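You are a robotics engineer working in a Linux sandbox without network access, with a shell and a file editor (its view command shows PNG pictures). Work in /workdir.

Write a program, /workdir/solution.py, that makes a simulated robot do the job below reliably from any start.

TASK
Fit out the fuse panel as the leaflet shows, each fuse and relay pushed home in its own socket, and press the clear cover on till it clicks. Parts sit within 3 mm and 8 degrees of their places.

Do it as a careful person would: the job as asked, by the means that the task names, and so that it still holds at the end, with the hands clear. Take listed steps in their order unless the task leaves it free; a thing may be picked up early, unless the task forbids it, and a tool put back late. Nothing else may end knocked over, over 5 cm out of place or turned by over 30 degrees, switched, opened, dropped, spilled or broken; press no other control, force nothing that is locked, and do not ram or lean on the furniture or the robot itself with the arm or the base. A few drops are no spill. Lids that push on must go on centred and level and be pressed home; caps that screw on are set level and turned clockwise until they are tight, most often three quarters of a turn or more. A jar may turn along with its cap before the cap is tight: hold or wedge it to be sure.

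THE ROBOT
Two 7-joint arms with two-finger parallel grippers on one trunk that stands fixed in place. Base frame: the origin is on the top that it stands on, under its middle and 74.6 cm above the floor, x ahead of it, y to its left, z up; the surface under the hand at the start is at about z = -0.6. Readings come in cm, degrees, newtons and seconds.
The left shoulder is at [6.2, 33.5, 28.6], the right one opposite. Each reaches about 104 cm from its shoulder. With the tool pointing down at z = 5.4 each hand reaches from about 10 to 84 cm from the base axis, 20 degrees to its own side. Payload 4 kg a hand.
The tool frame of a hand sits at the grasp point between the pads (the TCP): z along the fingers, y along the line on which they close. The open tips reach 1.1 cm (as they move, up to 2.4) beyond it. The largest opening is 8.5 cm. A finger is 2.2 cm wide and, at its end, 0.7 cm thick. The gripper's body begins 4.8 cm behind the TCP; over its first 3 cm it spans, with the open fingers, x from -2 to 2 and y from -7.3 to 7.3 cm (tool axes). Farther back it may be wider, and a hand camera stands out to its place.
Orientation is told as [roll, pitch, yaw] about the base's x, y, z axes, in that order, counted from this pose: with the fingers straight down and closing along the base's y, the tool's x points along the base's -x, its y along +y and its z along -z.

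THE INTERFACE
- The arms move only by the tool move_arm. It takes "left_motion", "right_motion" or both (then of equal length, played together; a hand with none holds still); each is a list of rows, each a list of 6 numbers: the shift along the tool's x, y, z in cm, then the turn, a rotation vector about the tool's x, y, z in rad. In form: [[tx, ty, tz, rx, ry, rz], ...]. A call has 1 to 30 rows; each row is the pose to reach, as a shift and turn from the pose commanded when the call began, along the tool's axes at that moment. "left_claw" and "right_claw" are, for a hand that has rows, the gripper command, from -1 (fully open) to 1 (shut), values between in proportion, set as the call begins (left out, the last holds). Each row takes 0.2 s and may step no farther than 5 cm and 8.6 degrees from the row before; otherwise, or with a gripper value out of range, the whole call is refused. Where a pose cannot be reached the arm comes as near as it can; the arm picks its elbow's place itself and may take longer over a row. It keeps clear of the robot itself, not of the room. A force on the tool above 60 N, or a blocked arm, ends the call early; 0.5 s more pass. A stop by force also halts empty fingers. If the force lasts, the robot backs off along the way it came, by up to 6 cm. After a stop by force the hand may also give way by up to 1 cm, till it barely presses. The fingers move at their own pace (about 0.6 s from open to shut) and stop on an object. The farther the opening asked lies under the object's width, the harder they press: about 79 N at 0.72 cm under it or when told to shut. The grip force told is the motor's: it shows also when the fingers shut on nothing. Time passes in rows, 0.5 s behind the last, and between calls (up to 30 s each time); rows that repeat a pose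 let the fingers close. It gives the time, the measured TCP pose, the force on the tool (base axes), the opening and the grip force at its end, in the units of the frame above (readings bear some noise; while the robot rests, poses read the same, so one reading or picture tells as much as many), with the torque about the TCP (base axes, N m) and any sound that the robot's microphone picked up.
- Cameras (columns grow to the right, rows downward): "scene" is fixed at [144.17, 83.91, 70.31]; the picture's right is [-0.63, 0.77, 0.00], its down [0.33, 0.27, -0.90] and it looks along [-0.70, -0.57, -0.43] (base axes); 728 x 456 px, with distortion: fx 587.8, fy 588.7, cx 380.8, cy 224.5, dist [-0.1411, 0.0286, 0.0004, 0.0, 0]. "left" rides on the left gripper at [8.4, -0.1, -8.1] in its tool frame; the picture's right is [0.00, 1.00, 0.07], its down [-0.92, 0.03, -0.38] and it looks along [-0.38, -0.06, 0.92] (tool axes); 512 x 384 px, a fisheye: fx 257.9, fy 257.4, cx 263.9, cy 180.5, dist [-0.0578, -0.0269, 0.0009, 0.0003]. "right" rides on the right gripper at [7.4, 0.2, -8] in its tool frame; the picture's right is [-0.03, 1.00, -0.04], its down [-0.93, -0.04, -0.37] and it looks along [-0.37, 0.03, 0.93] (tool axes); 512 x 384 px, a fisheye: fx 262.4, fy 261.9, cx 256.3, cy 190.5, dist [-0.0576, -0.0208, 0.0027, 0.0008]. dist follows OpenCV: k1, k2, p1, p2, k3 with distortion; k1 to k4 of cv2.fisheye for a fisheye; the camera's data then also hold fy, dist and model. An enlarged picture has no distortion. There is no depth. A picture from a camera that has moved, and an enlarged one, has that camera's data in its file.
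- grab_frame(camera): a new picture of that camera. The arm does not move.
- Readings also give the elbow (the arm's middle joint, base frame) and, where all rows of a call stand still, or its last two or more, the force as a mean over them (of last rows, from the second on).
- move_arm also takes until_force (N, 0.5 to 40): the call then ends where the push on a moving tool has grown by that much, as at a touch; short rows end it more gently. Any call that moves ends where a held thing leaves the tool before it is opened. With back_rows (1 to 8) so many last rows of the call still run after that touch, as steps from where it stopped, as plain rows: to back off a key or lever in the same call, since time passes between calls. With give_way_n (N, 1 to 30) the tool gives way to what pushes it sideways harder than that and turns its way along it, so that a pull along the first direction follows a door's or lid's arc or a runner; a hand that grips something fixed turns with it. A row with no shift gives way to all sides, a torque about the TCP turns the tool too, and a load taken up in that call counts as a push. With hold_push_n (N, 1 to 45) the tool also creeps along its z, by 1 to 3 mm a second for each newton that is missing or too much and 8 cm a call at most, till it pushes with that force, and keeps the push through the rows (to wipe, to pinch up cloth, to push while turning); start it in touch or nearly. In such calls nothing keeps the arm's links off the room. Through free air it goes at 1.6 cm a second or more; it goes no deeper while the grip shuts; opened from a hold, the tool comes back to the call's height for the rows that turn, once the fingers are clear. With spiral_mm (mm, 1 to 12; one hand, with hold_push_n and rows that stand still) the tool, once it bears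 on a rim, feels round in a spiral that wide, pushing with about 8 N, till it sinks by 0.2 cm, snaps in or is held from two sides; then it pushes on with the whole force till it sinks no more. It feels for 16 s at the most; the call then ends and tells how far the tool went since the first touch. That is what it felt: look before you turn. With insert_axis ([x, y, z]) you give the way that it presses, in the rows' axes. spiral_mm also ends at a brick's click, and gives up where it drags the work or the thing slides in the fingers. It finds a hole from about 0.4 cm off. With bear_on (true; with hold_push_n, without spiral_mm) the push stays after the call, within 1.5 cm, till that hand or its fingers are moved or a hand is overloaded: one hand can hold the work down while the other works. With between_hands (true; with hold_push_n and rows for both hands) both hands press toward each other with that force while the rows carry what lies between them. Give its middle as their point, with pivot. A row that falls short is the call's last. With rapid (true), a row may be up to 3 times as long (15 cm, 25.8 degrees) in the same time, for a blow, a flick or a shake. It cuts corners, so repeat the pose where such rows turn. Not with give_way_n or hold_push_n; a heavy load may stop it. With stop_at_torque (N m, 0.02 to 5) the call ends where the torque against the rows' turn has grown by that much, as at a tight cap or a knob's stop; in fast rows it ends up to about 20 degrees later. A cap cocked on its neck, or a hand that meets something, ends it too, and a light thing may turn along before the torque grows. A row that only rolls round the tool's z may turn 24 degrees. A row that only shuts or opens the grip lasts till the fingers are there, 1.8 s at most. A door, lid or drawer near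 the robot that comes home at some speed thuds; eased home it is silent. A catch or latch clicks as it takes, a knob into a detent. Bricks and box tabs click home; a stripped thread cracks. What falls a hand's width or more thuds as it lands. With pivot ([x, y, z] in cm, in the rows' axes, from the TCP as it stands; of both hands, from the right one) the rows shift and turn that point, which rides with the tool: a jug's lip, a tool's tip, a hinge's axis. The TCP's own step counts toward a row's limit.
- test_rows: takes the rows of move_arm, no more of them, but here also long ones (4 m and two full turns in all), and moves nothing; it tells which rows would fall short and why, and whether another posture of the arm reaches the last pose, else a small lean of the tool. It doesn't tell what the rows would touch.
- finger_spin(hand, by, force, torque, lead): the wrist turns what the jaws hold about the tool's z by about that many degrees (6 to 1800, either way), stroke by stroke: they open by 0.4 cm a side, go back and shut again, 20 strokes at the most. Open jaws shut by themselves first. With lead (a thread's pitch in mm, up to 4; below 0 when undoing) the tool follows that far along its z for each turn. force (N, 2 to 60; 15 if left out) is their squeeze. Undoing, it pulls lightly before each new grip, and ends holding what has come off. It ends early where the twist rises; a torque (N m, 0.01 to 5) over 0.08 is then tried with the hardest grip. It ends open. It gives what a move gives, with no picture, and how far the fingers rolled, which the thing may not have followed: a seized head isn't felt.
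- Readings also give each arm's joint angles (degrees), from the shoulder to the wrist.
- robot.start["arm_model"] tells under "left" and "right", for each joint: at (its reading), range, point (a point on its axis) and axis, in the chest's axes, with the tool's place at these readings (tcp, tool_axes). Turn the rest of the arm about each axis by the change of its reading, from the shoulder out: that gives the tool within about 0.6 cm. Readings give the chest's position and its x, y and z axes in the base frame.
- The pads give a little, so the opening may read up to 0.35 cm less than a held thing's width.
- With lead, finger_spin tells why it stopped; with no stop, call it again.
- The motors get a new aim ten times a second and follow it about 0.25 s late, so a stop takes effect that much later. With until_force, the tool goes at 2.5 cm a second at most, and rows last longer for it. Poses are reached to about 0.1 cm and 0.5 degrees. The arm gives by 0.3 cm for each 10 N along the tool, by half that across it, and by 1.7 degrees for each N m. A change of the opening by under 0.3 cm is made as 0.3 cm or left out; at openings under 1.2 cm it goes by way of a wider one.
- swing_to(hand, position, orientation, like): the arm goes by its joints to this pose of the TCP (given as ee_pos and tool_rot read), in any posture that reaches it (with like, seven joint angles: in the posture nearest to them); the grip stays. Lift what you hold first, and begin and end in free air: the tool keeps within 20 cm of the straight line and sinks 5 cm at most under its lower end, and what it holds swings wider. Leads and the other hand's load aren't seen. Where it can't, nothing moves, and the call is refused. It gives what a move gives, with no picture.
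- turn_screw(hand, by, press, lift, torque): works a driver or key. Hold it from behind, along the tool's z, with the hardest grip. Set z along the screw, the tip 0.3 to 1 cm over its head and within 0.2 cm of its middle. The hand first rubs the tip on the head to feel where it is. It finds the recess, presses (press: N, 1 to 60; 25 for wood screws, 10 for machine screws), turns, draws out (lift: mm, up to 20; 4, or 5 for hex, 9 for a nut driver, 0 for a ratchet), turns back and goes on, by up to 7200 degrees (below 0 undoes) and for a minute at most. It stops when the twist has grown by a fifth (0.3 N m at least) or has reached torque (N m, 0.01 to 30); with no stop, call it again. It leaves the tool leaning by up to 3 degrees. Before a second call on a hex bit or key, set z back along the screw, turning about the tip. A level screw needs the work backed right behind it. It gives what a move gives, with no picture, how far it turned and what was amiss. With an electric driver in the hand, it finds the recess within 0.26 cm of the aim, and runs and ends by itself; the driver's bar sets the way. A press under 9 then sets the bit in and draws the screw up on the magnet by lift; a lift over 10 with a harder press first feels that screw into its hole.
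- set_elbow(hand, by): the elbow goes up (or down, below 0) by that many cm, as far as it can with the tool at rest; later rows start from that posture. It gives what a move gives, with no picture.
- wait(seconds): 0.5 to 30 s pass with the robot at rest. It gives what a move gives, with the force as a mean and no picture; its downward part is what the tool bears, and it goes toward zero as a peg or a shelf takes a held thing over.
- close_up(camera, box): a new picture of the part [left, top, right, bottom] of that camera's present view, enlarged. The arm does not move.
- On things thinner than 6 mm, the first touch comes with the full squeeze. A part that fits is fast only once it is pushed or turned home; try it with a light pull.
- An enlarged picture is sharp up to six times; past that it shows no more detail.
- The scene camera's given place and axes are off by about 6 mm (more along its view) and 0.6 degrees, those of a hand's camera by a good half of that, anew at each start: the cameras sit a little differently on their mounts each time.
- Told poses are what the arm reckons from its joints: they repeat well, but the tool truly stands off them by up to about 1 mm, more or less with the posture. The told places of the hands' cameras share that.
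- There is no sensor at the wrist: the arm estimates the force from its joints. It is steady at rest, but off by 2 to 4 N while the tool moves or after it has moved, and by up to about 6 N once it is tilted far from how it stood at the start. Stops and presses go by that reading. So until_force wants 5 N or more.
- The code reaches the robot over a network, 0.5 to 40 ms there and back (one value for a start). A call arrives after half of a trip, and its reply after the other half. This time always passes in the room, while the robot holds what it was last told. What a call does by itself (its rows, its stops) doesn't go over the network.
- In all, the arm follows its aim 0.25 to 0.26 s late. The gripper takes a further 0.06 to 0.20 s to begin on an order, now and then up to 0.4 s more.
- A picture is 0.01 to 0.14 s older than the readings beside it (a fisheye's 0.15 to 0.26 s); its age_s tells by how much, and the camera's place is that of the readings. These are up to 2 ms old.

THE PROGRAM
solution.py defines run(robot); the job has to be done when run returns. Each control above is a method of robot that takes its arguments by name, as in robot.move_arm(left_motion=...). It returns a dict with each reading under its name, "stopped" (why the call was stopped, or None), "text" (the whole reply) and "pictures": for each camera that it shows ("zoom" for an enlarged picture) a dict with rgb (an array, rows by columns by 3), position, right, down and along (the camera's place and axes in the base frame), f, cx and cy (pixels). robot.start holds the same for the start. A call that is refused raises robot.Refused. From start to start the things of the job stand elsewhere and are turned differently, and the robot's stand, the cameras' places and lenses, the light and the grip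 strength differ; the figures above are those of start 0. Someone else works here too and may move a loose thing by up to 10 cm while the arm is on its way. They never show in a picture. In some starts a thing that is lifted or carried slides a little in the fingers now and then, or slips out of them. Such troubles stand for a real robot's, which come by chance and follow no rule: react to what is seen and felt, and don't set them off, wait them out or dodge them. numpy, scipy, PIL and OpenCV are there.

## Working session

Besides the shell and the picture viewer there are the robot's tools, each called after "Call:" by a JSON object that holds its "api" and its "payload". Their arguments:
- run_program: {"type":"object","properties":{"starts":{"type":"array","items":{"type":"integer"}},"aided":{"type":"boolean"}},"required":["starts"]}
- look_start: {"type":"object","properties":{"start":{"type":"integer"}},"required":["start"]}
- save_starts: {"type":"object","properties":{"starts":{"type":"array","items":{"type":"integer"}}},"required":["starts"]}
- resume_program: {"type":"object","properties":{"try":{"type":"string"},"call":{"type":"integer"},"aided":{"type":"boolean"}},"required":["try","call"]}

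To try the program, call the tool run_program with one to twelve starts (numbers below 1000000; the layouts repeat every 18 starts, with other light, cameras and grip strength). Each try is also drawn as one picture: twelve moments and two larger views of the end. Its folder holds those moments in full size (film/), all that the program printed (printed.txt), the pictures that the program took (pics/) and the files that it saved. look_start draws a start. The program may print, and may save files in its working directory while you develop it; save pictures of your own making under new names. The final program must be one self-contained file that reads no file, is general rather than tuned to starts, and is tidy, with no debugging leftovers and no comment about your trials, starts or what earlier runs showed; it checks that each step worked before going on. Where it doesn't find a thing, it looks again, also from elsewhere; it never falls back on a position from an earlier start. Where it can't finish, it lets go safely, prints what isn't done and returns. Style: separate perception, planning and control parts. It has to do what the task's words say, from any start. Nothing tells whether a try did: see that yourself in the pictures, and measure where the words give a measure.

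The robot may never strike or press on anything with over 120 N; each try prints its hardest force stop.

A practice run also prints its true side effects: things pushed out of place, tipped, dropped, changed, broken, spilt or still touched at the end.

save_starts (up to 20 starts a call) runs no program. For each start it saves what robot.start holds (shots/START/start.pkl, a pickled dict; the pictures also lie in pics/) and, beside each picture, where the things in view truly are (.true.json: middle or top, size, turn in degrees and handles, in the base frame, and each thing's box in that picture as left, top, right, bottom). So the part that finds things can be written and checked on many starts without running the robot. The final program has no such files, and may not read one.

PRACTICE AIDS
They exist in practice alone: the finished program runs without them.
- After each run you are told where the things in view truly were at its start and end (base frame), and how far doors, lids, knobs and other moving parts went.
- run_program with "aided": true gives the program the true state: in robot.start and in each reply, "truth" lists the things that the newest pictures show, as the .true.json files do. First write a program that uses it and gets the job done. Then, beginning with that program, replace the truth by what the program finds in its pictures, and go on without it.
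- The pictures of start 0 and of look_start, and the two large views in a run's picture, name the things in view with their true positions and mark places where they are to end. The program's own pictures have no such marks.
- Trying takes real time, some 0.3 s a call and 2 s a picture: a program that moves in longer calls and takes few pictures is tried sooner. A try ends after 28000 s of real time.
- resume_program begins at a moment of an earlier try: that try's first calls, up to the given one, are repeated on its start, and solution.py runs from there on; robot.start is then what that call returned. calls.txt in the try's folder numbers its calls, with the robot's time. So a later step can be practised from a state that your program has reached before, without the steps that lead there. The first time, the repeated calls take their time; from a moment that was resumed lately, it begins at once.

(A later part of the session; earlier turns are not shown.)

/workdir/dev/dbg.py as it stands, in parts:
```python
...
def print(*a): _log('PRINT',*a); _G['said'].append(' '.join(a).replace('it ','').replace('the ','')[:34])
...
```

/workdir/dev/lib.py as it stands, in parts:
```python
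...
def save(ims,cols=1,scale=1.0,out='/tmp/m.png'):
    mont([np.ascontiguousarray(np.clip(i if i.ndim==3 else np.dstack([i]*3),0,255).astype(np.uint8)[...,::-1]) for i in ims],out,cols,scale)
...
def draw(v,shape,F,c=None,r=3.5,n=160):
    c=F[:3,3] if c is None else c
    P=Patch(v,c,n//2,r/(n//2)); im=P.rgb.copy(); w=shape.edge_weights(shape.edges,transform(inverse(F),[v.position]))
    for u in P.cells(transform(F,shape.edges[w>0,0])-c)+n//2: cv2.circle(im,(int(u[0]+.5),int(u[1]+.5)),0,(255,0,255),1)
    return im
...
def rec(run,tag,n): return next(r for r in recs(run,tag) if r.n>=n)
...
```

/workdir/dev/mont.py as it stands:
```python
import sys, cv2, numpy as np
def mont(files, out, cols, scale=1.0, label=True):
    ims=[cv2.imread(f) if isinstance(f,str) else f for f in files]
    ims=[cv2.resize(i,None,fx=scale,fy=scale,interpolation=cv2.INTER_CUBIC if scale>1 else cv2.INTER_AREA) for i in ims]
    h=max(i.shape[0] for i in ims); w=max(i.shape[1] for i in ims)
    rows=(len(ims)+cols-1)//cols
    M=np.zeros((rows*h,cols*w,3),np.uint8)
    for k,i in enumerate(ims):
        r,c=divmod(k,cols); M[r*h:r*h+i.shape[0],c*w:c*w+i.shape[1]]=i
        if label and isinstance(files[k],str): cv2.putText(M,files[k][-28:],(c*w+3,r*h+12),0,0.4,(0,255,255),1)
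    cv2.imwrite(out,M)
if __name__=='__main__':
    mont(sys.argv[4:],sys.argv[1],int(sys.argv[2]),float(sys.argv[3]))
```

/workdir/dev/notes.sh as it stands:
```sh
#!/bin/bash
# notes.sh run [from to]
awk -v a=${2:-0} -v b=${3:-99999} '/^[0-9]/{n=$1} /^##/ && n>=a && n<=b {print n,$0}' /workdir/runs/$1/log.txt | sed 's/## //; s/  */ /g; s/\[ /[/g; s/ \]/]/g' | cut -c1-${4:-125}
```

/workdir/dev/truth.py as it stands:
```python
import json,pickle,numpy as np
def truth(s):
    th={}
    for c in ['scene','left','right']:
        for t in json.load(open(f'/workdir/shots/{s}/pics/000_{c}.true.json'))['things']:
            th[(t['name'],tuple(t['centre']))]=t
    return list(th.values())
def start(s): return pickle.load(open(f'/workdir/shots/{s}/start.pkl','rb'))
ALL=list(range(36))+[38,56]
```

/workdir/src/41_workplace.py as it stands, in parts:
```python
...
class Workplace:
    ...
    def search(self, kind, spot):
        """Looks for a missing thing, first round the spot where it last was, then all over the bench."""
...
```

Call:
{"api": "run_program", "payload": {"starts": [7,13,0,1,3,5,8,9,10,14,16,17], "aided": true}}

```text
start 7: the program ran to its end; ended at 1332 s after 926 calls; force stops 4, the hardest at 60 N; side effects: none; picture: runs/022_start7/film.png
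truly, at the start (base frame, cm): fifty amp blade fuse middle [39.3, 10.9, -0.5], turned -27.0 degrees; twenty amp blade fuse middle [64.0, 13.1, -0.5], turned -10.0 degrees; thirty amp blade fuse middle [21.2, 14.9, -0.5], turned -145.0 degrees; sixty amp blade fuse middle [20.5, -14.1, -0.5], turned -141.0 degrees; forty amp blade fuse middle [36.2, -13.5, -0.5], turned 23.0 degrees; twenty amp blade fuse middle [51.8, 12.6, -0.5], turned 131.0 degrees; thirty amp blade fuse middle [27.7, -9.4, -0.5], turned 62.0 degrees; forty amp blade fuse middle [39.4, -6.2, -0.3], turned -168.0 degrees; twenty amp blade fuse middle [28.3, 16.7, -0.5], turned -8.0 degrees; fifty amp blade fuse middle [17.5, 8.0, -0.5], turned 149.0 degrees; thirty amp blade fuse middle [11.5, -7.1, -0.5], turned -179.0 degrees; sixty amp blade fuse middle [43.3, -15.4, -0.5], turned 115.0 degrees; pump relay middle [75.6, -20.3, 0.2], turned 4.0 degrees; fan relay middle [63.6, -16.6, 0.2], turned 120.0 degrees; horn relay middle [50.3, -15.4, 0.2], turned 86.0 degrees; fan relay middle [69.1, -6.5, 0.2], turned -162.0 degrees
truly, at the end (base frame, cm): fifty amp blade fuse middle [51.0, -0.3, 2.6], turned 176.0 degrees; twenty amp blade fuse middle [56.9, 3.2, 2.6], turned 176.0 degrees; thirty amp blade fuse middle [59.4, -1.0, 2.6], turned 176.0 degrees; sixty amp blade fuse middle [45.4, 0.1, 2.6], turned 176.0 degrees; forty amp blade fuse middle [56.6, -0.8, 2.6], turned 176.0 degrees; twenty amp blade fuse middle [45.7, 4.1, 2.6], turned 176.0 degrees; thirty amp blade fuse middle [48.2, -0.1, 2.6], turned 176.0 degrees; forty amp blade fuse middle [48.5, 3.9, 2.6], turned 176.0 degrees; twenty amp blade fuse middle [53.8, -0.6, 2.6], turned 176.0 degrees; fifty amp blade fuse middle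 [59.7, 3.0, 2.6], turned 176.0 degrees; thirty amp blade fuse middle [54.1, 3.5, 2.6], turned 176.0 degrees; sixty amp blade fuse middle [51.3, 3.7, 2.6], turned 176.0 degrees; pump relay middle [58.5, -5.4, 2.9], turned 176.0 degrees; fan relay middle [54.2, -5.1, 3.0], turned 176.0 degrees; horn relay middle [49.9, -4.7, 2.9], turned 176.0 degrees; fan relay middle [45.6, -4.4, 2.9], turned 176.0 degrees
sim 1332 cpu 83 refused 11 All relays and fuses are home, and x1

start 13: the program ran to its end; ended at 1265 s after 853 calls; force stops 3, the hardest at 60 N; side effects: none; picture: runs/022_start13/film.png
truly, at the start (base frame, cm): fifty amp blade fuse middle [59.8, 45.2, -0.4], turned -115.0 degrees; twenty amp blade fuse middle [71.0, 36.8, -0.4], turned -84.0 degrees; thirty amp blade fuse middle [70.4, 68.6, -0.4], turned 119.0 degrees; sixty amp blade fuse middle [78.4, 47.2, -0.4], turned 102.0 degrees; forty amp blade fuse middle [57.9, 61.4, -0.4], turned 91.0 degrees; twenty amp blade fuse middle [60.7, 24.5, -0.4], turned 36.0 degrees; thirty amp blade fuse middle [38.0, 40.6, -0.4], turned -93.0 degrees; forty amp blade fuse middle [60.9, 66.9, -0.4], turned 104.0 degrees; twenty amp blade fuse middle [81.0, 42.6, -0.4], turned 45.0 degrees; fifty amp blade fuse middle [54.2, 53.6, -0.4], turned -100.0 degrees; thirty amp blade fuse middle [74.0, 43.6, -0.4], turned 128.0 degrees; sixty amp blade fuse middle [46.0, 50.4, -0.4], turned -13.0 degrees; pump relay middle [32.5, 35.3, 0.3], turned 46.0 degrees; fan relay middle [37.7, 26.3, 0.3], turned 117.0 degrees; horn relay middle [23.8, 10.0, 0.3], turned 36.0 degrees; fan relay middle [14.6, 13.8, 0.3], turned -119.0 degrees
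truly, at the end (base frame, cm): fifty amp blade fuse middle [51.7, 36.2, 2.8], turned -133.0 degrees; twenty amp blade fuse middle [49.7, 34.1, 2.8], turned 47.0 degrees; thirty amp blade fuse middle [52.7, 31.3, 2.8], turned -133.0 degrees; sixty amp blade fuse middle [54.7, 33.4, 2.8], turned -133.0 degrees; forty amp blade fuse middle [56.6, 35.5, 2.8], turned -133.0 degrees; twenty amp blade fuse middle [50.8, 29.3, 2.8], turned 47.0 degrees; thirty amp blade fuse middle [45.9, 29.9, 2.8], turned 47.0 degrees; forty amp blade fuse middle [47.8, 32.0, 2.8], turned 47.0 degrees; twenty amp blade fuse middle [58.5, 37.6, 2.8], turned -133.0 degrees; fifty amp blade fuse middle [48.9, 27.2, 2.8], turned -133.0 degrees; thirty amp blade fuse middle [53.6, 38.3, 2.8], turned -133.0 degrees; sixty amp blade fuse middle [55.5, 40.4, 2.8], turned -133.0 degrees; pump relay middle [42.9, 33.4, 3.0], turned 47.0 degrees; fan relay middle [45.9, 36.7, 3.0], turned 47.0 degrees; horn relay middle [48.8, 39.8, 3.0], turned 47.0 degrees; fan relay middle [51.8, 43.0, 3.1], turned -133.0 degrees
sim 1265 cpu 88 refused 12 All relays and fuses are home, and x1

start 0: the program ran to its end; ended at 1791 s after 1273 calls; force stops 1, the hardest at 60 N; side effects: none; picture: runs/022_start0/film.png
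truly, at the start (base frame, cm): fifty amp blade fuse middle [41.0, -7.1, 0.4], turned 175.0 degrees; twenty amp blade fuse middle [46.9, -16.7, -0.2], turned 38.0 degrees; thirty amp blade fuse middle [34.1, -12.1, -0.2], turned 167.0 degrees; sixty amp blade fuse middle [38.8, 23.2, -0.2], turned 137.0 degrees; forty amp blade fuse middle [58.9, 12.5, -0.2], turned 127.0 degrees; twenty amp blade fuse middle [16.0, 8.4, -0.2], turned -143.0 degrees; thirty amp blade fuse middle [17.1, -1.4, -0.2], turned -173.0 degrees; forty amp blade fuse middle [40.5, -16.8, -0.2], turned 6.0 degrees; twenty amp blade fuse middle [20.2, -9.7, -0.2], turned 76.0 degrees; fifty amp blade fuse middle [25.8, -20.5, -0.2], turned -54.0 degrees; thirty amp blade fuse middle [11.6, 0.5, -0.2], turned -28.0 degrees; sixty amp blade fuse middle [39.6, 15.6, -0.2], turned -105.0 degrees; pump relay middle [57.7, -17.6, 0.5], turned 36.0 degrees; fan relay middle [80.4, -24.5, 0.5], turned -41.0 degrees; horn relay middle [52.0, -10.2, 1.1], turned -96.0 degrees; fan relay middle [65.9, -19.9, 0.5], turned 150.0 degrees
truly, at the end (base frame, cm): fifty amp blade fuse middle [52.3, -1.3, 3.1], turned 175.0 degrees; twenty amp blade fuse middle [55.2, -1.5, 3.1], turned 175.0 degrees; thirty amp blade fuse middle [60.9, -2.0, 3.1], turned 175.0 degrees; sixty amp blade fuse middle [46.5, -0.8, 3.1], turned 175.0 degrees; forty amp blade fuse middle [49.8, 3.1, 3.1], turned 175.0 degrees; twenty amp blade fuse middle [58.4, 2.4, 3.1], turned 175.0 degrees; thirty amp blade fuse middle [55.5, 2.6, 3.1], turned 175.0 degrees; forty amp blade fuse middle [58.1, -1.8, 3.1], turned 175.0 degrees; twenty amp blade fuse middle [46.9, 3.4, 3.1], turned 175.0 degrees; fifty amp blade fuse middle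 [61.3, 2.1, 3.1], turned 175.0 degrees; thirty amp blade fuse middle [49.4, -1.0, 3.1], turned 175.0 degrees; sixty amp blade fuse middle [52.7, 2.9, 3.1], turned 175.0 degrees; pump relay middle [60.0, -6.6, 3.3], turned 175.0 degrees; fan relay middle [55.5, -6.3, 4.4], turned -5.0 degrees; horn relay middle [51.1, -5.8, 3.3], turned 175.0 degrees; fan relay middle [46.7, -5.4, 3.3], turned 175.0 degrees
sim 1791 cpu 123 refused 8 fan: has slipped out of fingers x2; fan: did not snap in x5; fan: did not find its socket x2; Not laid down: cannot be brought t x2; Not fitted: fan, cover x1

start 1: the program ran to its end; ended at 1375 s after 916 calls; force stops 0; side effects: none; picture: runs/022_start1/film.png
truly, at the start (base frame, cm): fifty amp blade fuse middle [64.5, 60.5, -0.3], turned 138.0 degrees; twenty amp blade fuse middle [66.1, 27.7, -0.1], turned -66.0 degrees; thirty amp blade fuse middle [62.1, 15.0, -0.3], turned -80.0 degrees; sixty amp blade fuse middle [57.2, 46.8, -0.3], turned -12.0 degrees; forty amp blade fuse middle [51.3, 45.4, -0.3], turned 50.0 degrees; twenty amp blade fuse middle [72.2, 61.0, -0.3], turned 42.0 degrees; thirty amp blade fuse middle [37.8, 35.7, -0.3], turned 47.0 degrees; forty amp blade fuse middle [84.1, 54.0, -0.3], turned -2.0 degrees; twenty amp blade fuse middle [43.1, 21.7, 0.4], turned -139.0 degrees; fifty amp blade fuse middle [62.2, 54.4, -0.3], turned 17.0 degrees; thirty amp blade fuse middle [51.5, 12.0, -0.3], turned -85.0 degrees; sixty amp blade fuse middle [46.2, 42.5, -0.3], turned -5.0 degrees; pump relay middle [20.2, 3.6, 0.4], turned -141.0 degrees; fan relay middle [31.3, 30.9, 0.4], turned -33.0 degrees; horn relay middle [12.1, 23.1, 0.4], turned -148.0 degrees; fan relay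 middle [19.4, 24.2, 0.4], turned -95.0 degrees
truly, at the end (base frame, cm): fifty amp blade fuse middle [54.0, 28.6, 2.9], turned -140.0 degrees; twenty amp blade fuse middle [60.8, 29.1, 2.9], turned -140.0 degrees; thirty amp blade fuse middle [47.6, 23.1, 2.9], turned 40.0 degrees; sixty amp blade fuse middle [56.6, 25.5, 2.9], turned -140.0 degrees; forty amp blade fuse middle [49.7, 24.9, 2.9], turned 40.0 degrees; twenty amp blade fuse middle [52.3, 21.9, 2.9], turned -140.0 degrees; thirty amp blade fuse middle [56.1, 30.4, 2.9], turned 40.0 degrees; forty amp blade fuse middle [58.7, 27.3, 2.9], turned -140.0 degrees; twenty amp blade fuse middle [51.9, 26.8, 2.9], turned -140.0 degrees; fifty amp blade fuse middle [50.2, 20.1, 2.9], turned 40.0 degrees; thirty amp blade fuse middle [54.4, 23.7, 2.9], turned -140.0 degrees; sixty amp blade fuse middle [58.2, 32.2, 2.9], turned -140.0 degrees; pump relay middle [45.1, 26.9, 3.2], turned 40.0 degrees; fan relay middle [48.4, 29.7, 3.1], turned 40.0 degrees; horn relay middle [51.6, 32.4, 3.2], turned 40.0 degrees; fan relay middle [54.9, 35.2, 3.2], turned -140.0 degrees
sim 1375 cpu 113 refused 9 All relays and fuses are home, and x1

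start 3: the program ran to its end; ended at 2601 s after 1412 calls; force stops 0; side effects: none; picture: runs/022_start3/film.png
truly, at the start (base frame, cm): fifty amp blade fuse middle [11.1, -16.2, -0.4], turned -134.0 degrees; twenty amp blade fuse middle [30.1, -11.4, -0.4], turned 104.0 degrees; thirty amp blade fuse middle [34.6, -7.2, 0.2], turned -143.0 degrees; sixty amp blade fuse middle [16.7, 15.6, -0.4], turned 128.0 degrees; forty amp blade fuse middle [39.9, 14.8, -0.4], turned 17.0 degrees; twenty amp blade fuse middle [33.4, 27.3, -0.4], turned -112.0 degrees; thirty amp blade fuse middle [9.7, -9.4, -0.4], turned -59.0 degrees; forty amp blade fuse middle [33.4, 14.0, -0.4], turned -94.0 degrees; twenty amp blade fuse middle [8.1, 10.3, -0.4], turned 130.0 degrees; fifty amp blade fuse middle [14.9, -10.0, -0.4], turned 100.0 degrees; thirty amp blade fuse middle [21.1, -15.1, -0.4], turned 14.0 degrees; sixty amp blade fuse middle [45.0, -14.0, -0.4], turned -144.0 degrees; pump relay middle [65.0, 3.6, 0.3], turned 125.0 degrees; fan relay middle [73.4, -25.4, 0.3], turned 87.0 degrees; horn relay middle [80.3, 2.5, 0.3], turned 172.0 degrees; fan relay middle [73.6, -19.3, 0.3], turned 168.0 degrees
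truly, at the end (base frame, cm): fifty amp blade fuse middle [11.1, -16.2, -0.4], turned -134.0 degrees; twenty amp blade fuse middle [50.8, 5.6, 2.9], turned -180.0 degrees; thirty amp blade fuse middle [42.2, 1.4, 2.9], turned -180.0 degrees; sixty amp blade fuse middle [16.7, 15.6, -0.4], turned 128.0 degrees; forty amp blade fuse middle [42.2, 5.5, 2.9], turned 0.0 degrees; twenty amp blade fuse middle [49.4, 1.5, 0.6], turned 90.0 degrees; thirty amp blade fuse middle [47.9, 5.6, 2.8], turned -180.0 degrees; forty amp blade fuse middle [48.0, 1.5, 2.9], turned -180.0 degrees; twenty amp blade fuse middle [39.3, 5.5, 2.8], turned 0.0 degrees; fifty amp blade fuse middle [14.9, -10.0, -0.4], turned 100.0 degrees; thirty amp blade fuse middle [53.7, 1.5, 2.8], turned -180.0 degrees; sixty amp blade fuse middle [45.0, -14.0, -0.4], turned -144.0 degrees; pump relay middle [53.2, -3.1, 3.1], turned -180.0 degrees; fan relay middle [48.8, -3.2, 3.2], turned -180.0 degrees; horn relay middle [44.3, -3.2, 3.1], turned -180.0 degrees; fan relay middle [39.9, -3.2, 3.6], turned 0.0 degrees
sim 2601 cpu 601 refused 13 fan: fingers did not close on it x10; fan: has slipped out of fingers x1; 20 A: fingers did not close on it x4; 20 A: does not stand in its socket x1; 40 A: does not look as expected x1; 40 A: is nowhere to be seen x8; TIMEOUT x1

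start 5: the program ran to its end; ended at 2604 s after 1412 calls; force stops 0; side effects: panel fuse is still touched; picture: runs/022_start5/film.png
truly, at the start (base frame, cm): fifty amp blade fuse middle [26.7, -30.3, -0.2], turned 108.0 degrees; twenty amp blade fuse middle [16.6, -7.0, -0.2], turned -107.0 degrees; thirty amp blade fuse middle [22.3, -2.4, -0.2], turned -71.0 degrees; sixty amp blade fuse middle [42.3, -5.6, -0.2], turned -159.0 degrees; forty amp blade fuse middle [6.1, -18.3, -0.2], turned -75.0 degrees; twenty amp blade fuse middle [16.2, 10.0, -0.2], turned 23.0 degrees; thirty amp blade fuse middle [42.7, 6.5, -0.2], turned -169.0 degrees; forty amp blade fuse middle [38.9, 0.8, -0.2], turned -106.0 degrees; twenty amp blade fuse middle [9.5, -12.7, -0.2], turned -66.0 degrees; fifty amp blade fuse middle [11.9, 2.8, -0.2], turned -80.0 degrees; thirty amp blade fuse middle [30.5, 23.2, 0.3], turned 86.0 degrees; sixty amp blade fuse middle [32.5, -1.5, 0.4], turned -105.0 degrees; pump relay middle [43.4, 16.8, 0.5], turned 176.0 degrees; fan relay middle [24.3, 53.9, 0.5], turned -132.0 degrees; horn relay middle [13.7, 18.3, 0.5], turned 48.0 degrees; fan relay middle [61.6, 39.4, 0.5], turned -86.0 degrees
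truly, at the end (base frame, cm): fifty amp blade fuse middle [26.7, -30.3, -0.2], turned 108.0 degrees; twenty amp blade fuse middle [23.5, 4.1, 3.0], turned -94.0 degrees; thirty amp blade fuse middle [9.2, -9.8, 8.8], turned 38.0 degrees; sixty amp blade fuse middle [42.3, -5.6, -0.2], turned -159.0 degrees; forty amp blade fuse middle [6.1, -18.3, -0.2], turned -75.0 degrees; twenty amp blade fuse middle [28.2, 12.4, 3.0], turned -94.0 degrees; thirty amp blade fuse middle [42.7, 6.5, -0.2], turned -169.0 degrees; forty amp blade fuse middle [38.9, 0.8, -0.2], turned -106.0 degrees; twenty amp blade fuse middle [24.3, 15.5, 3.0], turned -94.0 degrees; fifty amp blade fuse middle [11.9, 2.8, -0.2], turned -80.0 degrees; thirty amp blade fuse middle [24.1, 12.7, 3.0], turned -94.0 degrees; sixty amp blade fuse middle [32.5, -1.5, 0.4], turned -105.0 degrees; pump relay middle [33.0, 17.3, 3.3], turned -94.0 degrees; fan relay middle [32.8, 12.9, 3.2], turned -94.0 degrees; horn relay middle [32.5, 8.5, 3.2], turned -94.0 degrees; fan relay middle [105.3, 9.7, 13.1], turned -21.0 degrees
sim 2604 cpu 543 refused 24 fan: has slipped out of fingers x1; fan: is nowhere to be seen x15; Trying another way: a swing was re x5; TIMEOUT x1

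start 8: the program ran to its end; ended at 1344 s after 862 calls; force stops 0; side effects: none; picture: runs/022_start8/film.png
truly, at the start (base frame, cm): fifty amp blade fuse middle [46.5, 22.1, 0.0], turned 108.0 degrees; twenty amp blade fuse middle [16.5, -13.1, 0.0], turned 3.0 degrees; thirty amp blade fuse middle [43.9, 15.4, 0.0], turned 26.0 degrees; sixty amp blade fuse middle [9.8, -2.0, 0.0], turned -43.0 degrees; forty amp blade fuse middle [20.8, 16.9, 0.0], turned 62.0 degrees; twenty amp blade fuse middle [27.8, -7.6, 0.0], turned 4.0 degrees; thirty amp blade fuse middle [35.5, 0.0, 0.4], turned -175.0 degrees; forty amp blade fuse middle [51.0, 14.2, 0.0], turned -39.0 degrees; twenty amp blade fuse middle [56.1, 20.8, 0.0], turned 67.0 degrees; fifty amp blade fuse middle [31.4, -13.6, 0.0], turned -67.0 degrees; thirty amp blade fuse middle [10.3, 5.6, 0.0], turned -104.0 degrees; sixty amp blade fuse middle [33.1, 20.4, 0.0], turned 130.0 degrees; pump relay middle [39.7, -9.1, 0.7], turned 41.0 degrees; fan relay middle [59.4, -6.6, 0.7], turned 22.0 degrees; horn relay middle [72.2, -14.3, 0.7], turned -144.0 degrees; fan relay middle [62.6, 7.8, 0.7], turned -110.0 degrees
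truly, at the end (base frame, cm): fifty amp blade fuse middle [54.0, 9.5, 3.1], turned -175.0 degrees; twenty amp blade fuse middle [48.8, 5.0, 3.1], turned -175.0 degrees; thirty amp blade fuse middle [48.5, 9.0, 3.1], turned -175.0 degrees; sixty amp blade fuse middle [40.5, 4.4, 3.1], turned -175.0 degrees; forty amp blade fuse middle [51.6, 5.3, 3.1], turned -175.0 degrees; twenty amp blade fuse middle [40.2, 8.3, 3.2], turned 5.0 degrees; thirty amp blade fuse middle [54.3, 5.5, 3.1], turned -175.0 degrees; forty amp blade fuse middle [42.9, 8.5, 3.1], turned -175.0 degrees; twenty amp blade fuse middle [51.2, 9.2, 3.1], turned -175.0 degrees; fifty amp blade fuse middle [46.0, 4.8, 3.1], turned -175.0 degrees; thirty amp blade fuse middle [43.2, 4.6, 3.1], turned -175.0 degrees; sixty amp blade fuse middle [45.7, 8.8, 3.2], turned 5.0 degrees; pump relay middle [54.1, 1.0, 3.4], turned -175.0 degrees; fan relay middle [49.9, 0.7, 3.3], turned -175.0 degrees; horn relay middle [45.6, 0.3, 3.4], turned -175.0 degrees; fan relay middle [41.4, 0.0, 3.3], turned -175.0 degrees
sim 1344 cpu 118 refused 12 40 A: does not stand in its socket x1; All relays and fuses are home, and x1

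start 9: the program ran to its end; ended at 1306 s after 857 calls; force stops 0; side effects: oil pump leaflet was pushed out of place; picture: runs/022_start9/film.png
truly, at the start (base frame, cm): fifty amp blade fuse middle [10.4, -14.4, -0.2], turned 139.0 degrees; twenty amp blade fuse middle [35.5, 13.5, 0.8], turned 1.0 degrees; thirty amp blade fuse middle [13.2, -20.4, -0.2], turned -2.0 degrees; sixty amp blade fuse middle [38.2, -7.8, -0.2], turned 9.0 degrees; forty amp blade fuse middle [30.0, -22.2, -0.2], turned 55.0 degrees; twenty amp blade fuse middle [10.6, 0.6, -0.2], turned 143.0 degrees; thirty amp blade fuse middle [40.9, 27.3, -0.2], turned -100.0 degrees; forty amp blade fuse middle [42.8, 12.8, -0.2], turned 97.0 degrees; twenty amp blade fuse middle [15.9, 27.2, -0.2], turned -118.0 degrees; fifty amp blade fuse middle [33.6, 4.3, 0.0], turned -50.0 degrees; thirty amp blade fuse middle [19.8, 4.9, -0.2], turned -92.0 degrees; sixty amp blade fuse middle [11.4, 11.5, -0.2], turned -42.0 degrees; pump relay middle [41.1, 3.3, 0.5], turned -47.0 degrees; fan relay middle [57.3, 43.0, 0.5], turned 95.0 degrees; horn relay middle [31.0, 30.3, 0.9], turned 86.0 degrees; fan relay middle [48.8, 44.5, 0.5], turned 104.0 degrees
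truly, at the end (base frame, cm): fifty amp blade fuse middle [26.8, 16.2, 3.0], turned -97.0 degrees; twenty amp blade fuse middle [27.1, 19.1, 3.1], turned -97.0 degrees; thirty amp blade fuse middle [27.8, 24.8, 3.0], turned -97.0 degrees; sixty amp blade fuse middle [22.7, 16.7, 3.0], turned -97.0 degrees; forty amp blade fuse middle [27.4, 21.9, 3.1], turned -97.0 degrees; twenty amp blade fuse middle [23.3, 22.4, 3.1], turned -97.0 degrees; thirty amp blade fuse middle [26.5, 13.3, 3.0], turned -97.0 degrees; forty amp blade fuse middle [22.3, 13.8, 3.1], turned -97.0 degrees; twenty amp blade fuse middle [22.0, 11.0, 3.0], turned -97.0 degrees; fifty amp blade fuse middle [23.7, 25.3, 3.0], turned -97.0 degrees; thirty amp blade fuse middle [23.0, 19.6, 3.1], turned -97.0 degrees; sixty amp blade fuse middle [26.1, 10.5, 3.0], turned -97.0 degrees; pump relay middle [32.3, 23.7, 3.4], turned -97.0 degrees; fan relay middle [31.8, 19.3, 3.3], turned -97.0 degrees; horn relay middle [31.3, 14.9, 3.3], turned -97.0 degrees; fan relay middle [30.7, 10.5, 3.3], turned -97.0 degrees
sim 1306 cpu 111 refused 8 fan: a swing fell short: stopped ( x1; All relays and fuses are home, and x1

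start 10: the program ran to its end; ended at 1693 s after 1038 calls; force stops 0; side effects: none; picture: runs/022_start10/film.png
truly, at the start (base frame, cm): fifty amp blade fuse middle [62.7, 64.2, -0.5], turned -85.0 degrees; twenty amp blade fuse middle [81.4, 53.4, -0.5], turned 50.0 degrees; thirty amp blade fuse middle [58.8, 16.6, -0.5], turned 157.0 degrees; sixty amp blade fuse middle [55.7, 47.3, -0.5], turned -93.0 degrees; forty amp blade fuse middle [79.9, 62.1, -0.5], turned 36.0 degrees; twenty amp blade fuse middle [67.9, 40.7, -0.5], turned 46.0 degrees; thirty amp blade fuse middle [91.9, 27.0, -0.5], turned -170.0 degrees; forty amp blade fuse middle [88.5, 33.1, -0.5], turned -74.0 degrees; twenty amp blade fuse middle [83.4, 27.0, -0.5], turned -175.0 degrees; fifty amp blade fuse middle [59.4, 52.2, -0.5], turned -22.0 degrees; thirty amp blade fuse middle [70.1, 21.1, -0.5], turned 123.0 degrees; sixty amp blade fuse middle [37.1, 36.5, -0.5], turned -75.0 degrees; pump relay middle [14.7, 23.2, 0.2], turned 9.0 degrees; fan relay middle [42.8, 39.9, 0.2], turned 148.0 degrees; horn relay middle [64.6, 13.6, 0.2], turned 47.0 degrees; fan relay middle [50.9, 21.1, 1.0], turned -142.0 degrees
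truly, at the end (base frame, cm): fifty amp blade fuse middle [54.3, 24.1, 2.8], turned -138.0 degrees; twenty amp blade fuse middle [55.8, 31.0, 2.8], turned -138.0 degrees; thirty amp blade fuse middle [58.6, 27.9, 2.9], turned -138.0 degrees; sixty amp blade fuse middle [60.8, 29.9, 2.8], turned -138.0 degrees; forty amp blade fuse middle [62.9, 31.8, 2.8], turned -138.0 degrees; twenty amp blade fuse middle [65.1, 33.8, 2.8], turned -138.0 degrees; thirty amp blade fuse middle [60.1, 34.9, 2.8], turned -138.0 degrees; forty amp blade fuse middle [53.7, 29.1, 2.8], turned -138.0 degrees; twenty amp blade fuse middle [56.5, 26.0, 2.8], turned -138.0 degrees; fifty amp blade fuse middle [58.0, 33.0, 2.9], turned -138.0 degrees; thirty amp blade fuse middle [51.5, 27.1, 2.8], turned 42.0 degrees; sixty amp blade fuse middle [62.3, 36.9, 2.9], turned -138.0 degrees; pump relay middle [48.8, 31.0, 3.0], turned 42.0 degrees; fan relay middle [52.1, 34.0, 3.0], turned 42.0 degrees; horn relay middle [55.4, 37.0, 3.1], turned -138.0 degrees; fan relay middle [58.7, 39.9, 3.0], turned -138.0 degrees
sim 1693 cpu 144 refused 10 30 A: does not stand in its socket x1; All relays and fuses are home, and x1

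start 14: the program ran to its end; ended at 1463 s after 974 calls; force stops 0; side effects: none; picture: runs/022_start14/film.png
truly, at the start (base frame, cm): fifty amp blade fuse middle [14.5, -2.6, 0.3], turned 152.0 degrees; twenty amp blade fuse middle [51.3, 13.7, 0.3], turned 9.0 degrees; thirty amp blade fuse middle [18.6, 15.1, 0.3], turned -41.0 degrees; sixty amp blade fuse middle [39.1, 1.0, 0.3], turned -93.0 degrees; forty amp blade fuse middle [29.2, -15.4, 0.3], turned -11.0 degrees; twenty amp blade fuse middle [40.7, -4.5, 0.9], turned 175.0 degrees; thirty amp blade fuse middle [41.9, 16.8, 0.3], turned 79.0 degrees; forty amp blade fuse middle [28.9, -10.3, 0.3], turned -108.0 degrees; twenty amp blade fuse middle [38.1, 5.7, 0.3], turned -3.0 degrees; fifty amp blade fuse middle [14.2, 6.5, 0.3], turned 117.0 degrees; thirty amp blade fuse middle [39.6, 10.9, 0.3], turned 73.0 degrees; sixty amp blade fuse middle [21.0, 0.6, 0.3], turned 83.0 degrees; pump relay middle [38.3, -12.0, 1.0], turned -10.0 degrees; fan relay middle [70.5, -8.2, 1.0], turned 163.0 degrees; horn relay middle [86.9, -29.0, 1.0], turned -95.0 degrees; fan relay middle [80.0, -23.5, 1.0], turned -164.0 degrees
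truly, at the end (base frame, cm): fifty amp blade fuse middle [51.3, -0.5, 3.4], turned 175.0 degrees; twenty amp blade fuse middle [57.2, 3.0, 3.4], turned 175.0 degrees; thirty amp blade fuse middle [54.4, 3.2, 3.4], turned 175.0 degrees; sixty amp blade fuse middle [45.7, -0.1, 3.4], turned 175.0 degrees; forty amp blade fuse middle [56.8, -1.0, 3.4], turned 175.0 degrees; twenty amp blade fuse middle [46.0, 3.9, 3.4], turned 175.0 degrees; thirty amp blade fuse middle [59.6, -1.2, 3.4], turned 175.0 degrees; forty amp blade fuse middle [48.8, 3.7, 3.4], turned 175.0 degrees; twenty amp blade fuse middle [54.1, -0.8, 3.4], turned 175.0 degrees; fifty amp blade fuse middle [59.9, 2.8, 3.4], turned 175.0 degrees; thirty amp blade fuse middle [48.5, -0.3, 3.4], turned 175.0 degrees; sixty amp blade fuse middle [51.6, 3.5, 3.4], turned 175.0 degrees; pump relay middle [58.7, -5.6, 3.7], turned 175.0 degrees; fan relay middle [54.4, -5.3, 3.6], turned 175.0 degrees; horn relay middle [50.2, -4.9, 3.7], turned 175.0 degrees; fan relay middle [45.9, -4.6, 3.7], turned 175.0 degrees
sim 1463 cpu 110 refused 11 fan: has slipped out of fingers x1; All relays and fuses are home, and x1

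start 16: the program ran to its end; ended at 1474 s after 982 calls; force stops 1, the hardest at 60 N; side effects: none; picture: runs/022_start16/film.png
truly, at the start (base frame, cm): fifty amp blade fuse middle [54.0, 8.5, 0.0], turned -80.0 degrees; twenty amp blade fuse middle [22.1, -9.9, 0.0], turned -100.0 degrees; thirty amp blade fuse middle [40.0, -6.2, 0.0], turned -169.0 degrees; sixty amp blade fuse middle [24.8, 16.8, 0.0], turned -123.0 degrees; forty amp blade fuse middle [29.6, -23.1, 0.0], turned 16.0 degrees; twenty amp blade fuse middle [33.6, -17.8, 0.0], turned -26.0 degrees; thirty amp blade fuse middle [50.7, -13.5, 0.6], turned 84.0 degrees; forty amp blade fuse middle [46.1, -19.5, 0.0], turned -100.0 degrees; twenty amp blade fuse middle [64.1, -18.9, 0.0], turned -176.0 degrees; fifty amp blade fuse middle [21.2, -21.1, 0.0], turned 104.0 degrees; thirty amp blade fuse middle [38.4, 15.1, 0.0], turned 30.0 degrees; sixty amp blade fuse middle [57.6, -22.1, 0.0], turned 151.0 degrees; pump relay middle [60.9, 4.8, 0.7], turned -65.0 degrees; fan relay middle [67.6, -5.1, 1.2], turned -6.0 degrees; horn relay middle [74.5, -2.0, 0.7], turned -67.0 degrees; fan relay middle [80.7, -6.4, 0.7], turned 124.0 degrees
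truly, at the end (base frame, cm): fifty amp blade fuse middle [62.5, -1.9, 3.2], turned 174.0 degrees; twenty amp blade fuse middle [48.7, -0.5, 3.2], turned 174.0 degrees; thirty amp blade fuse middle [62.1, -5.9, 3.2], turned 174.0 degrees; sixty amp blade fuse middle [54.2, -1.1, 3.2], turned 174.0 degrees; forty amp blade fuse middle [59.3, -5.6, 3.2], turned 174.0 degrees; twenty amp blade fuse middle [56.6, -5.3, 3.2], turned 174.0 degrees; thirty amp blade fuse middle [51.0, -4.8, 3.2], turned -6.0 degrees; forty amp blade fuse middle [51.4, -0.8, 3.2], turned 174.0 degrees; twenty amp blade fuse middle [59.7, -1.6, 3.2], turned 174.0 degrees; fifty amp blade fuse middle [53.8, -5.0, 3.2], turned 174.0 degrees; thirty amp blade fuse middle [57.0, -1.4, 3.2], turned 174.0 degrees; sixty amp blade fuse middle [48.3, -4.5, 3.2], turned 174.0 degrees; pump relay middle [61.1, -10.3, 3.4], turned 174.0 degrees; fan relay middle [56.9, -9.8, 3.4], turned 174.0 degrees; horn relay middle [52.6, -9.4, 3.5], turned 174.0 degrees; fan relay middle [48.4, -9.0, 3.4], turned 174.0 degrees
sim 1474 cpu 143 refused 20 fan: fingers did not close on it x2; All relays and fuses are home, and x1

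start 17: the program ran to its end; ended at 1301 s after 863 calls; force stops 0; side effects: none; picture: runs/022_start17/film.png
truly, at the start (base frame, cm): fifty amp blade fuse middle [36.9, -9.3, -0.4], turned 56.0 degrees; twenty amp blade fuse middle [30.6, -11.2, -0.4], turned -52.0 degrees; thirty amp blade fuse middle [45.3, -9.5, -0.4], turned -174.0 degrees; sixty amp blade fuse middle [33.2, 19.5, -0.4], turned -100.0 degrees; forty amp blade fuse middle [33.7, -2.8, 0.1], turned -174.0 degrees; twenty amp blade fuse middle [50.4, -9.4, -0.4], turned -48.0 degrees; thirty amp blade fuse middle [23.9, -11.7, -0.4], turned -53.0 degrees; forty amp blade fuse middle [21.6, 19.4, -0.4], turned 180.0 degrees; twenty amp blade fuse middle [22.6, 24.9, -0.4], turned 169.0 degrees; fifty amp blade fuse middle [9.9, 1.4, -0.4], turned 89.0 degrees; thirty amp blade fuse middle [40.3, 22.7, -0.4], turned 50.0 degrees; sixty amp blade fuse middle [10.2, -7.5, -0.4], turned -89.0 degrees; pump relay middle [49.2, 16.6, 0.3], turned -54.0 degrees; fan relay middle [58.3, -10.7, 0.3], turned 84.0 degrees; horn relay middle [82.1, 1.5, 0.3], turned 7.0 degrees; fan relay middle [74.6, 4.5, 0.3], turned -111.0 degrees
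truly, at the end (base frame, cm): fifty amp blade fuse middle [51.9, 8.8, 2.8], turned -174.0 degrees; twenty amp blade fuse middle [49.1, 8.6, 2.8], turned -174.0 degrees; thirty amp blade fuse middle [46.3, 8.2, 2.8], turned -174.0 degrees; sixty amp blade fuse middle [38.3, 3.3, 2.8], turned -174.0 degrees; forty amp blade fuse middle [49.5, 4.5, 2.8], turned -174.0 degrees; twenty amp blade fuse middle [37.9, 7.3, 2.8], turned 6.0 degrees; thirty amp blade fuse middle [52.3, 4.8, 2.8], turned -174.0 degrees; forty amp blade fuse middle [40.7, 7.6, 2.8], turned 6.0 degrees; twenty amp blade fuse middle [46.7, 4.3, 2.9], turned -174.0 degrees; fifty amp blade fuse middle [43.9, 3.9, 2.8], turned -174.0 degrees; thirty amp blade fuse middle [41.1, 3.6, 2.8], turned -174.0 degrees; sixty amp blade fuse middle [43.5, 7.9, 2.8], turned 6.0 degrees; pump relay middle [52.2, 0.3, 3.1], turned -174.0 degrees; fan relay middle [47.9, -0.2, 3.1], turned -174.0 degrees; horn relay middle [43.6, -0.6, 3.1], turned -174.0 degrees; fan relay middle [39.3, -1.1, 3.1], turned -174.0 degrees
sim 1301 cpu 102 refused 17 All relays and fuses are home, and x1
```

```bash
cd /workdir && dev/notes.sh 022_start0 0 520 135 | grep -v "^[0-9]* look\|inspect" | grep "fan\|press" | head -34
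```

```text
80 stock 17 [53.67 -1.7 2.64] 174.94 0.963 -0.65 50 20 30 60 40 20 30 40 20 50 30 60 pump fan horn fan cover
119 press 0.05 20.7 False
134 press -0.04 24.0 True
135 plan fan [80. -24.2 0.5] left insert y tilt 45 skew 0 cost 17
143 hand fan q0.82 dtip[0.01 -0.01 -0.07] rot[0.1 0. -0.] vs fan d[0.04 0.04 0.03] tilt 90/90
145 PRINT fan: it has slipped out of the fingers
163 plan fan [78.6 -21.6 0.5] left insert x tilt 35 skew 0 cost 16
173 hand fan q0.72 dtip[-0. -0.13 0.37] rot[-0.1 0. -0.] vs fan d[-0.01 -0.03 0.83] tilt 0/180
176 hand fan q0.69 dtip[-0.01 -0.14 0.45] rot[0. 0. -0.] vs fan d[0.07 0.16 0.31] tilt 0/180
189 press 0.16 21.2 False
189 pushin fan True [0.02 -0.02 -0.37] seen q0.58 [0.01 -0.01 -0.38] vs fan d[0.08 0.14 0.39] tilt 0/180
192 inserted 13 fan
209 press 0.47 48.7 False
210 PRINT fan: it did not snap in
210 plan fan [55.5 -6.2 4.3] left insert x tilt 0 skew 0 cost 3
217 hand fan q0.80 dtip[0.04 -0.09 -0.09] rot[-0. 0.2 -0.2] vs fan d[-0.08 -0.03 0.67] tilt 0/180
220 hand fan q0.71 dtip[0.04 -0.19 -0.17] rot[0. 0.1 0.1] vs fan d[-0.07 0.13 0.85] tilt 0/180
227 press -0.01 -0.1 False
227 pushin fan True [-0. -0. -0.58] seen q0.79 [-0.01 -0. -0.59] vs fan d[-0.13 0.19 0.81] tilt 0/180
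230 inserted 13 fan
247 press 0.46 49.3 False
248 PRINT fan: it did not snap in
248 plan fan [55.5 -6.2 4.3] left insert y tilt 0 skew 0 cost 4
255 hand fan q0.76 dtip[0.11 -0.02 -0.09] rot[-0.1 0. -0.2] vs fan d[-0.27 -0.05 0.67] tilt 0/179
258 hand fan q0.72 dtip[0.02 -0. -0.01] rot[0. -0.2 -0.] vs fan d[-0.24 0.03 0.66] tilt 0/179
266 press -0.07 2.2 False
266 pushin fan True [-0. 0.03 -0.7] seen q0.80 [-0.32 -0.03 -0.45] vs fan d[-0.3 0.03 0.73] tilt 0/180
269 inserted 13 fan
286 press 0.47 48.7 False
287 PRINT fan: it did not snap in
287 plan fan [55.5 -6.2 4.3] left insert y tilt 0 skew 0 cost 4
295 hand fan q0.84 dtip[0.39 0.03 0.33] rot[-0.1 0. -0.1] vs fan d[-0.21 -0.05 0.28] tilt 0/179
298 hand fan q0.73 dtip[0.29 0.04 0.26] rot[-0.1 0. -0.1] vs fan d[-0.52 -0.15 -0.04] tilt 0/179
310 press 0.56 20.5 False
```

```bash
cd /workdir && dev/notes.sh 022_start0 145 170 135; cat > dev/t52.py <<'E'
exec(open('/workdir/dev/lib.py').read())
ims=[]
for tag,n in (('inspect',150),('look',163),('hand',170)):
    r=rec('022_start0',tag,n); print(r.n,len(r.views))
    ims+=[draw(v,r.thing,r.F,r=3,n=280) for v in r.views]
save(ims,5)
E
python dev/t52.py
```

```text
145 PRINT fan: it has slipped out of the fingers
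153 found [([78.6, -21.6, 0.6], 0.72), ([57.8, -25.7, 2.2], 0.48), ([68.7, -45.4, 0.5], 0.48), ([56.7, -26.5, 0.7], 0.39)]
153 found []
163 inspect fan q0.66 3 [78.6 -21.6 0.5] vs fan d[0.03 -0.03 1.29] tilt 0/170 0.0
163 plan fan [78.6 -21.6 0.5] left insert x tilt 35 skew 0 cost 16
168 look fan q0.57 dtip[-0. 0.11 -0.] rot[-0. -0. -0.1] vs fan d[0.03 -0.14 1.3] tilt 0/170
165 3
169 1
174 1
```

View /tmp/m.png

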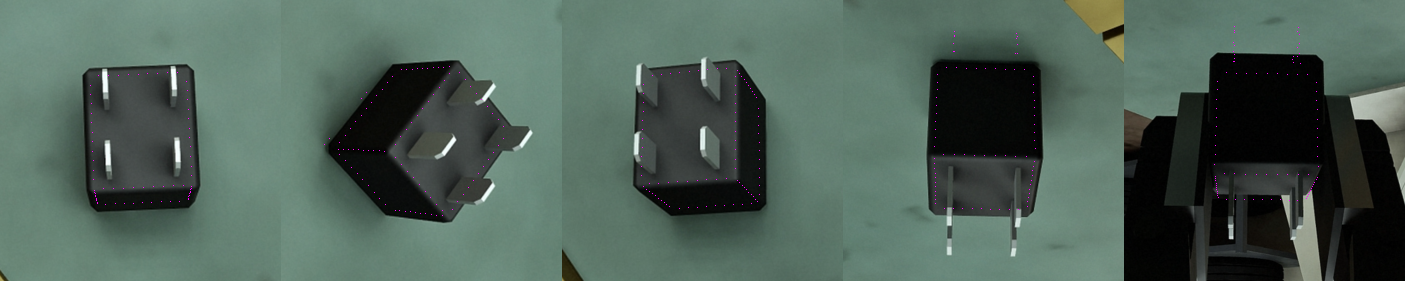

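```bash
cd /workdir && cat > dev/pi.py <<'E'
import re,glob,sys,numpy as np
R=[]
for f in sorted(glob.glob('runs/%s/log.txt'%sys.argv[1])):
    n=0
    for l in open(f):
        if l[0].isdigit(): n=l.split()[0]
        if l.startswith('## pushin'):
            v=[np.array(x.split(),float) for x in re.findall(r'\[([^]]*)\]',l)]; q=float(re.search(r'q([\d.]+)',l).group(1)); ok='True' in l
            true=v[0][2]+(v[2][2] if len(v)>2 else 0); R.append((f.split('/')[1][9:],n,l[10:15],ok,v[0][2],v[1][2],q,round(true,2),v[0][:2].tolist()))
A=np.array([r[4:8] for r in R if r[3] and 'cov' not in r[2]]); print(len(R),len(A)); print(np.percentile(A,[0,5,50,95,100],axis=0).round(2)); print('seen-true',np.percentile(A[:,1]-A[:,3],[0,5,50,95,100]).round(2))
for r in R:
    if r[0]=='0' and 'fan' in r[2]: continue
    if not r[3] or r[7]>-0.45 or r[4]>-0.45 or r[5]>-.4 or 'cov' in r[2]: print(*r)
E
python dev/pi.py '022_*'
```

```text
235 186
[[-0.96 -1.27  0.5  -1.31]
 [-0.75 -0.98  0.63 -0.73]
 [-0.61 -0.6   0.8  -0.59]
 [-0.48 -0.2   0.9  -0.38]
 [-0.33  0.04  0.95  0.52]]
seen-true [-1.06 -0.48  0.    0.39  0.72]
0 861 30 A  False -0.03 -0.05 0.92 0.02 [0.05, 0.0]
0 1100 50 A  False -0.0 -0.02 0.76 0.02 [-0.01, 0.08]
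0 1197 60 A  True -0.46 -0.89 0.59 -0.38 [-0.02, 0.03]
1 174 fan F False -0.03 -0.06 0.9 0.03 [0.02, -0.03]
1 238 fan T True -0.57 -0.19 0.71 -0.47 [0.04, 0.05]
1 519 30 A  False -0.12 -0.1 0.94 0.02 [-0.05, 0.02]
1 571 30 A  False -0.05 -0.07 0.9 0.01 [0.01, -0.02]
1 578 30 A  True -0.65 -0.26 0.8 -0.59 [-0.13, -0.02]
1 704 50 A  False -0.11 -0.09 0.82 0.02 [-0.06, 0.07]
1 806 60 A  True -0.58 0.04 0.66 -0.59 [0.02, 0.05]
1 890 cover True -0.61 -0.6 0.95 -0.61 [0.05, -0.02]
10 171 pump  False 0.0 -0.0 0.9 -0.03 [0.01, 0.04]
10 294 horn  False -0.03 -0.06 0.73 -0.02 [-0.02, -0.01]
10 492 30 A  False -0.07 -0.05 0.84 -0.03 [-0.02, -0.0]
10 594 30 A  False -0.11 -0.09 0.96 -0.03 [0.03, -0.03]
10 602 30 A  True -0.38 -0.17 0.77 -0.13 [-0.09, -0.42]
10 667 30 A  False -0.09 -0.1 0.93 -0.03 [-0.03, 0.01]
10 718 40 A  False -0.07 -0.07 0.95 -0.04 [-0.01, -0.05]
10 725 40 A  True -0.74 -0.32 0.79 -0.53 [0.38, 0.27]
10 867 50 A  True -0.55 -0.11 0.72 -0.64 [-0.08, 0.12]
10 915 60 A  False -0.05 -0.05 0.73 -0.03 [0.01, 0.03]
10 973 60 A  False -0.1 -0.1 0.73 -0.03 [0.01, -0.0]
10 977 60 A  True -0.75 -0.39 0.87 -0.63 [0.03, 0.28]
10 1009 cover True -0.67 -0.64 0.93 -0.67 [-0.18, -0.06]
13 300 20 A  False -0.1 -0.07 0.95 -0.11 [-0.05, 0.03]
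13 374 20 A  False -0.12 -0.08 0.95 -0.11 [-0.05, 0.04]
13 474 30 A  True -0.63 -0.21 0.79 -0.6 [-0.07, 0.03]
13 786 60 A  True -0.62 -0.1 0.83 -0.6 [-0.01, 0.08]
13 824 cover True -0.58 -0.61 1.0 -0.58 [0.04, -0.04]
14 260 fan T True -0.44 -0.47 0.83 -0.49 [-0.0, 0.03]
14 424 20 A  False -0.08 0.32 0.87 -0.16 [0.1, -0.01]
14 637 40 A  True -0.57 -0.2 0.88 -0.57 [-0.06, 0.0]
14 942 cover True -0.6 -0.6 0.94 -0.6 [-0.0, -0.04]
16 131 pump  True -0.46 -0.44 0.84 -0.43 [0.04, 0.01]
16 313 horn  True -0.48 -0.46 0.89 -0.43 [0.05, 0.01]
16 582 30 A  False -0.02 -0.01 0.86 -0.04 [0.02, 0.01]
16 590 30 A  False -0.23 -0.2 0.9 -0.24 [-0.47, -0.01]
16 601 30 A  False -0.01 -0.02 0.86 -0.04 [0.28, -0.03]
16 610 30 A  True -0.45 -0.44 0.86 -0.44 [-0.34, -0.0]
16 717 40 A  True -0.58 -0.03 0.8 -0.54 [0.02, 0.01]
16 944 cover True -0.66 -0.7 0.79 -0.66 [-0.01, -0.01]
17 246 horn  True -0.48 -0.45 0.6 -0.4 [0.02, 0.05]
17 375 20 A  False 0.21 0.02 0.82 -0.01 [-0.01, -0.01]
17 480 30 A  False -0.03 -0.02 0.89 0.0 [-0.08, 0.08]
17 486 30 A  True -0.59 -0.17 0.79 -0.61 [0.16, 0.03]
17 603 40 A  False 0.01 0.02 0.76 -0.01 [0.02, 0.01]
17 658 50 A  True -0.59 -0.28 0.66 -0.61 [-0.01, 0.02]
17 826 cover True -0.64 -0.63 0.97 -0.64 [0.0, -0.04]
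3 116 pump  True -0.33 -0.33 0.75 -1.05 [-0.22, 0.1]
3 632 20 A  False -0.02 -0.02 0.86 0.07 [-0.02, 0.02]
3 639 20 A  True -0.66 -0.48 0.66 -0.33 [-0.58, 0.07]
3 847 30 A  False 0.03 0.05 0.87 0.06 [0.02, 0.02]
5 1212 20 A  False -0.04 -0.04 0.95 -0.11 [0.01, 0.05]
5 1262 20 A  False 0.22 0.0 0.91 -0.11 [0.01, 0.03]
7 612 40 A  True -0.65 -0.28 0.7 -0.67 [0.03, -0.0]
7 807 60 A  True -0.57 -0.32 0.74 -0.57 [0.04, 0.03]
7 895 cover True -0.63 -0.62 0.92 -0.63 [0.01, 0.02]
8 526 40 A  True -0.77 -0.72 0.81 0.02 [-0.05, 0.02]
8 624 40 A  True -0.59 -0.17 0.77 -0.58 [0.03, 0.01]
8 830 cover True -0.63 -0.63 0.99 -0.63 [-0.01, -0.03]
9 235 fan T True -0.53 -0.11 0.88 -0.56 [0.0, 0.08]
9 386 20 A  False -0.06 -0.03 0.88 -0.07 [-0.02, 0.02]
9 510 30 A  True -0.61 -0.22 0.81 -0.56 [-0.03, 0.03]
9 752 60 A  True -0.68 -0.29 0.69 -0.76 [0.01, 0.04]
9 833 cover True -0.63 -0.62 0.92 -0.63 [0.01, -0.03]
```

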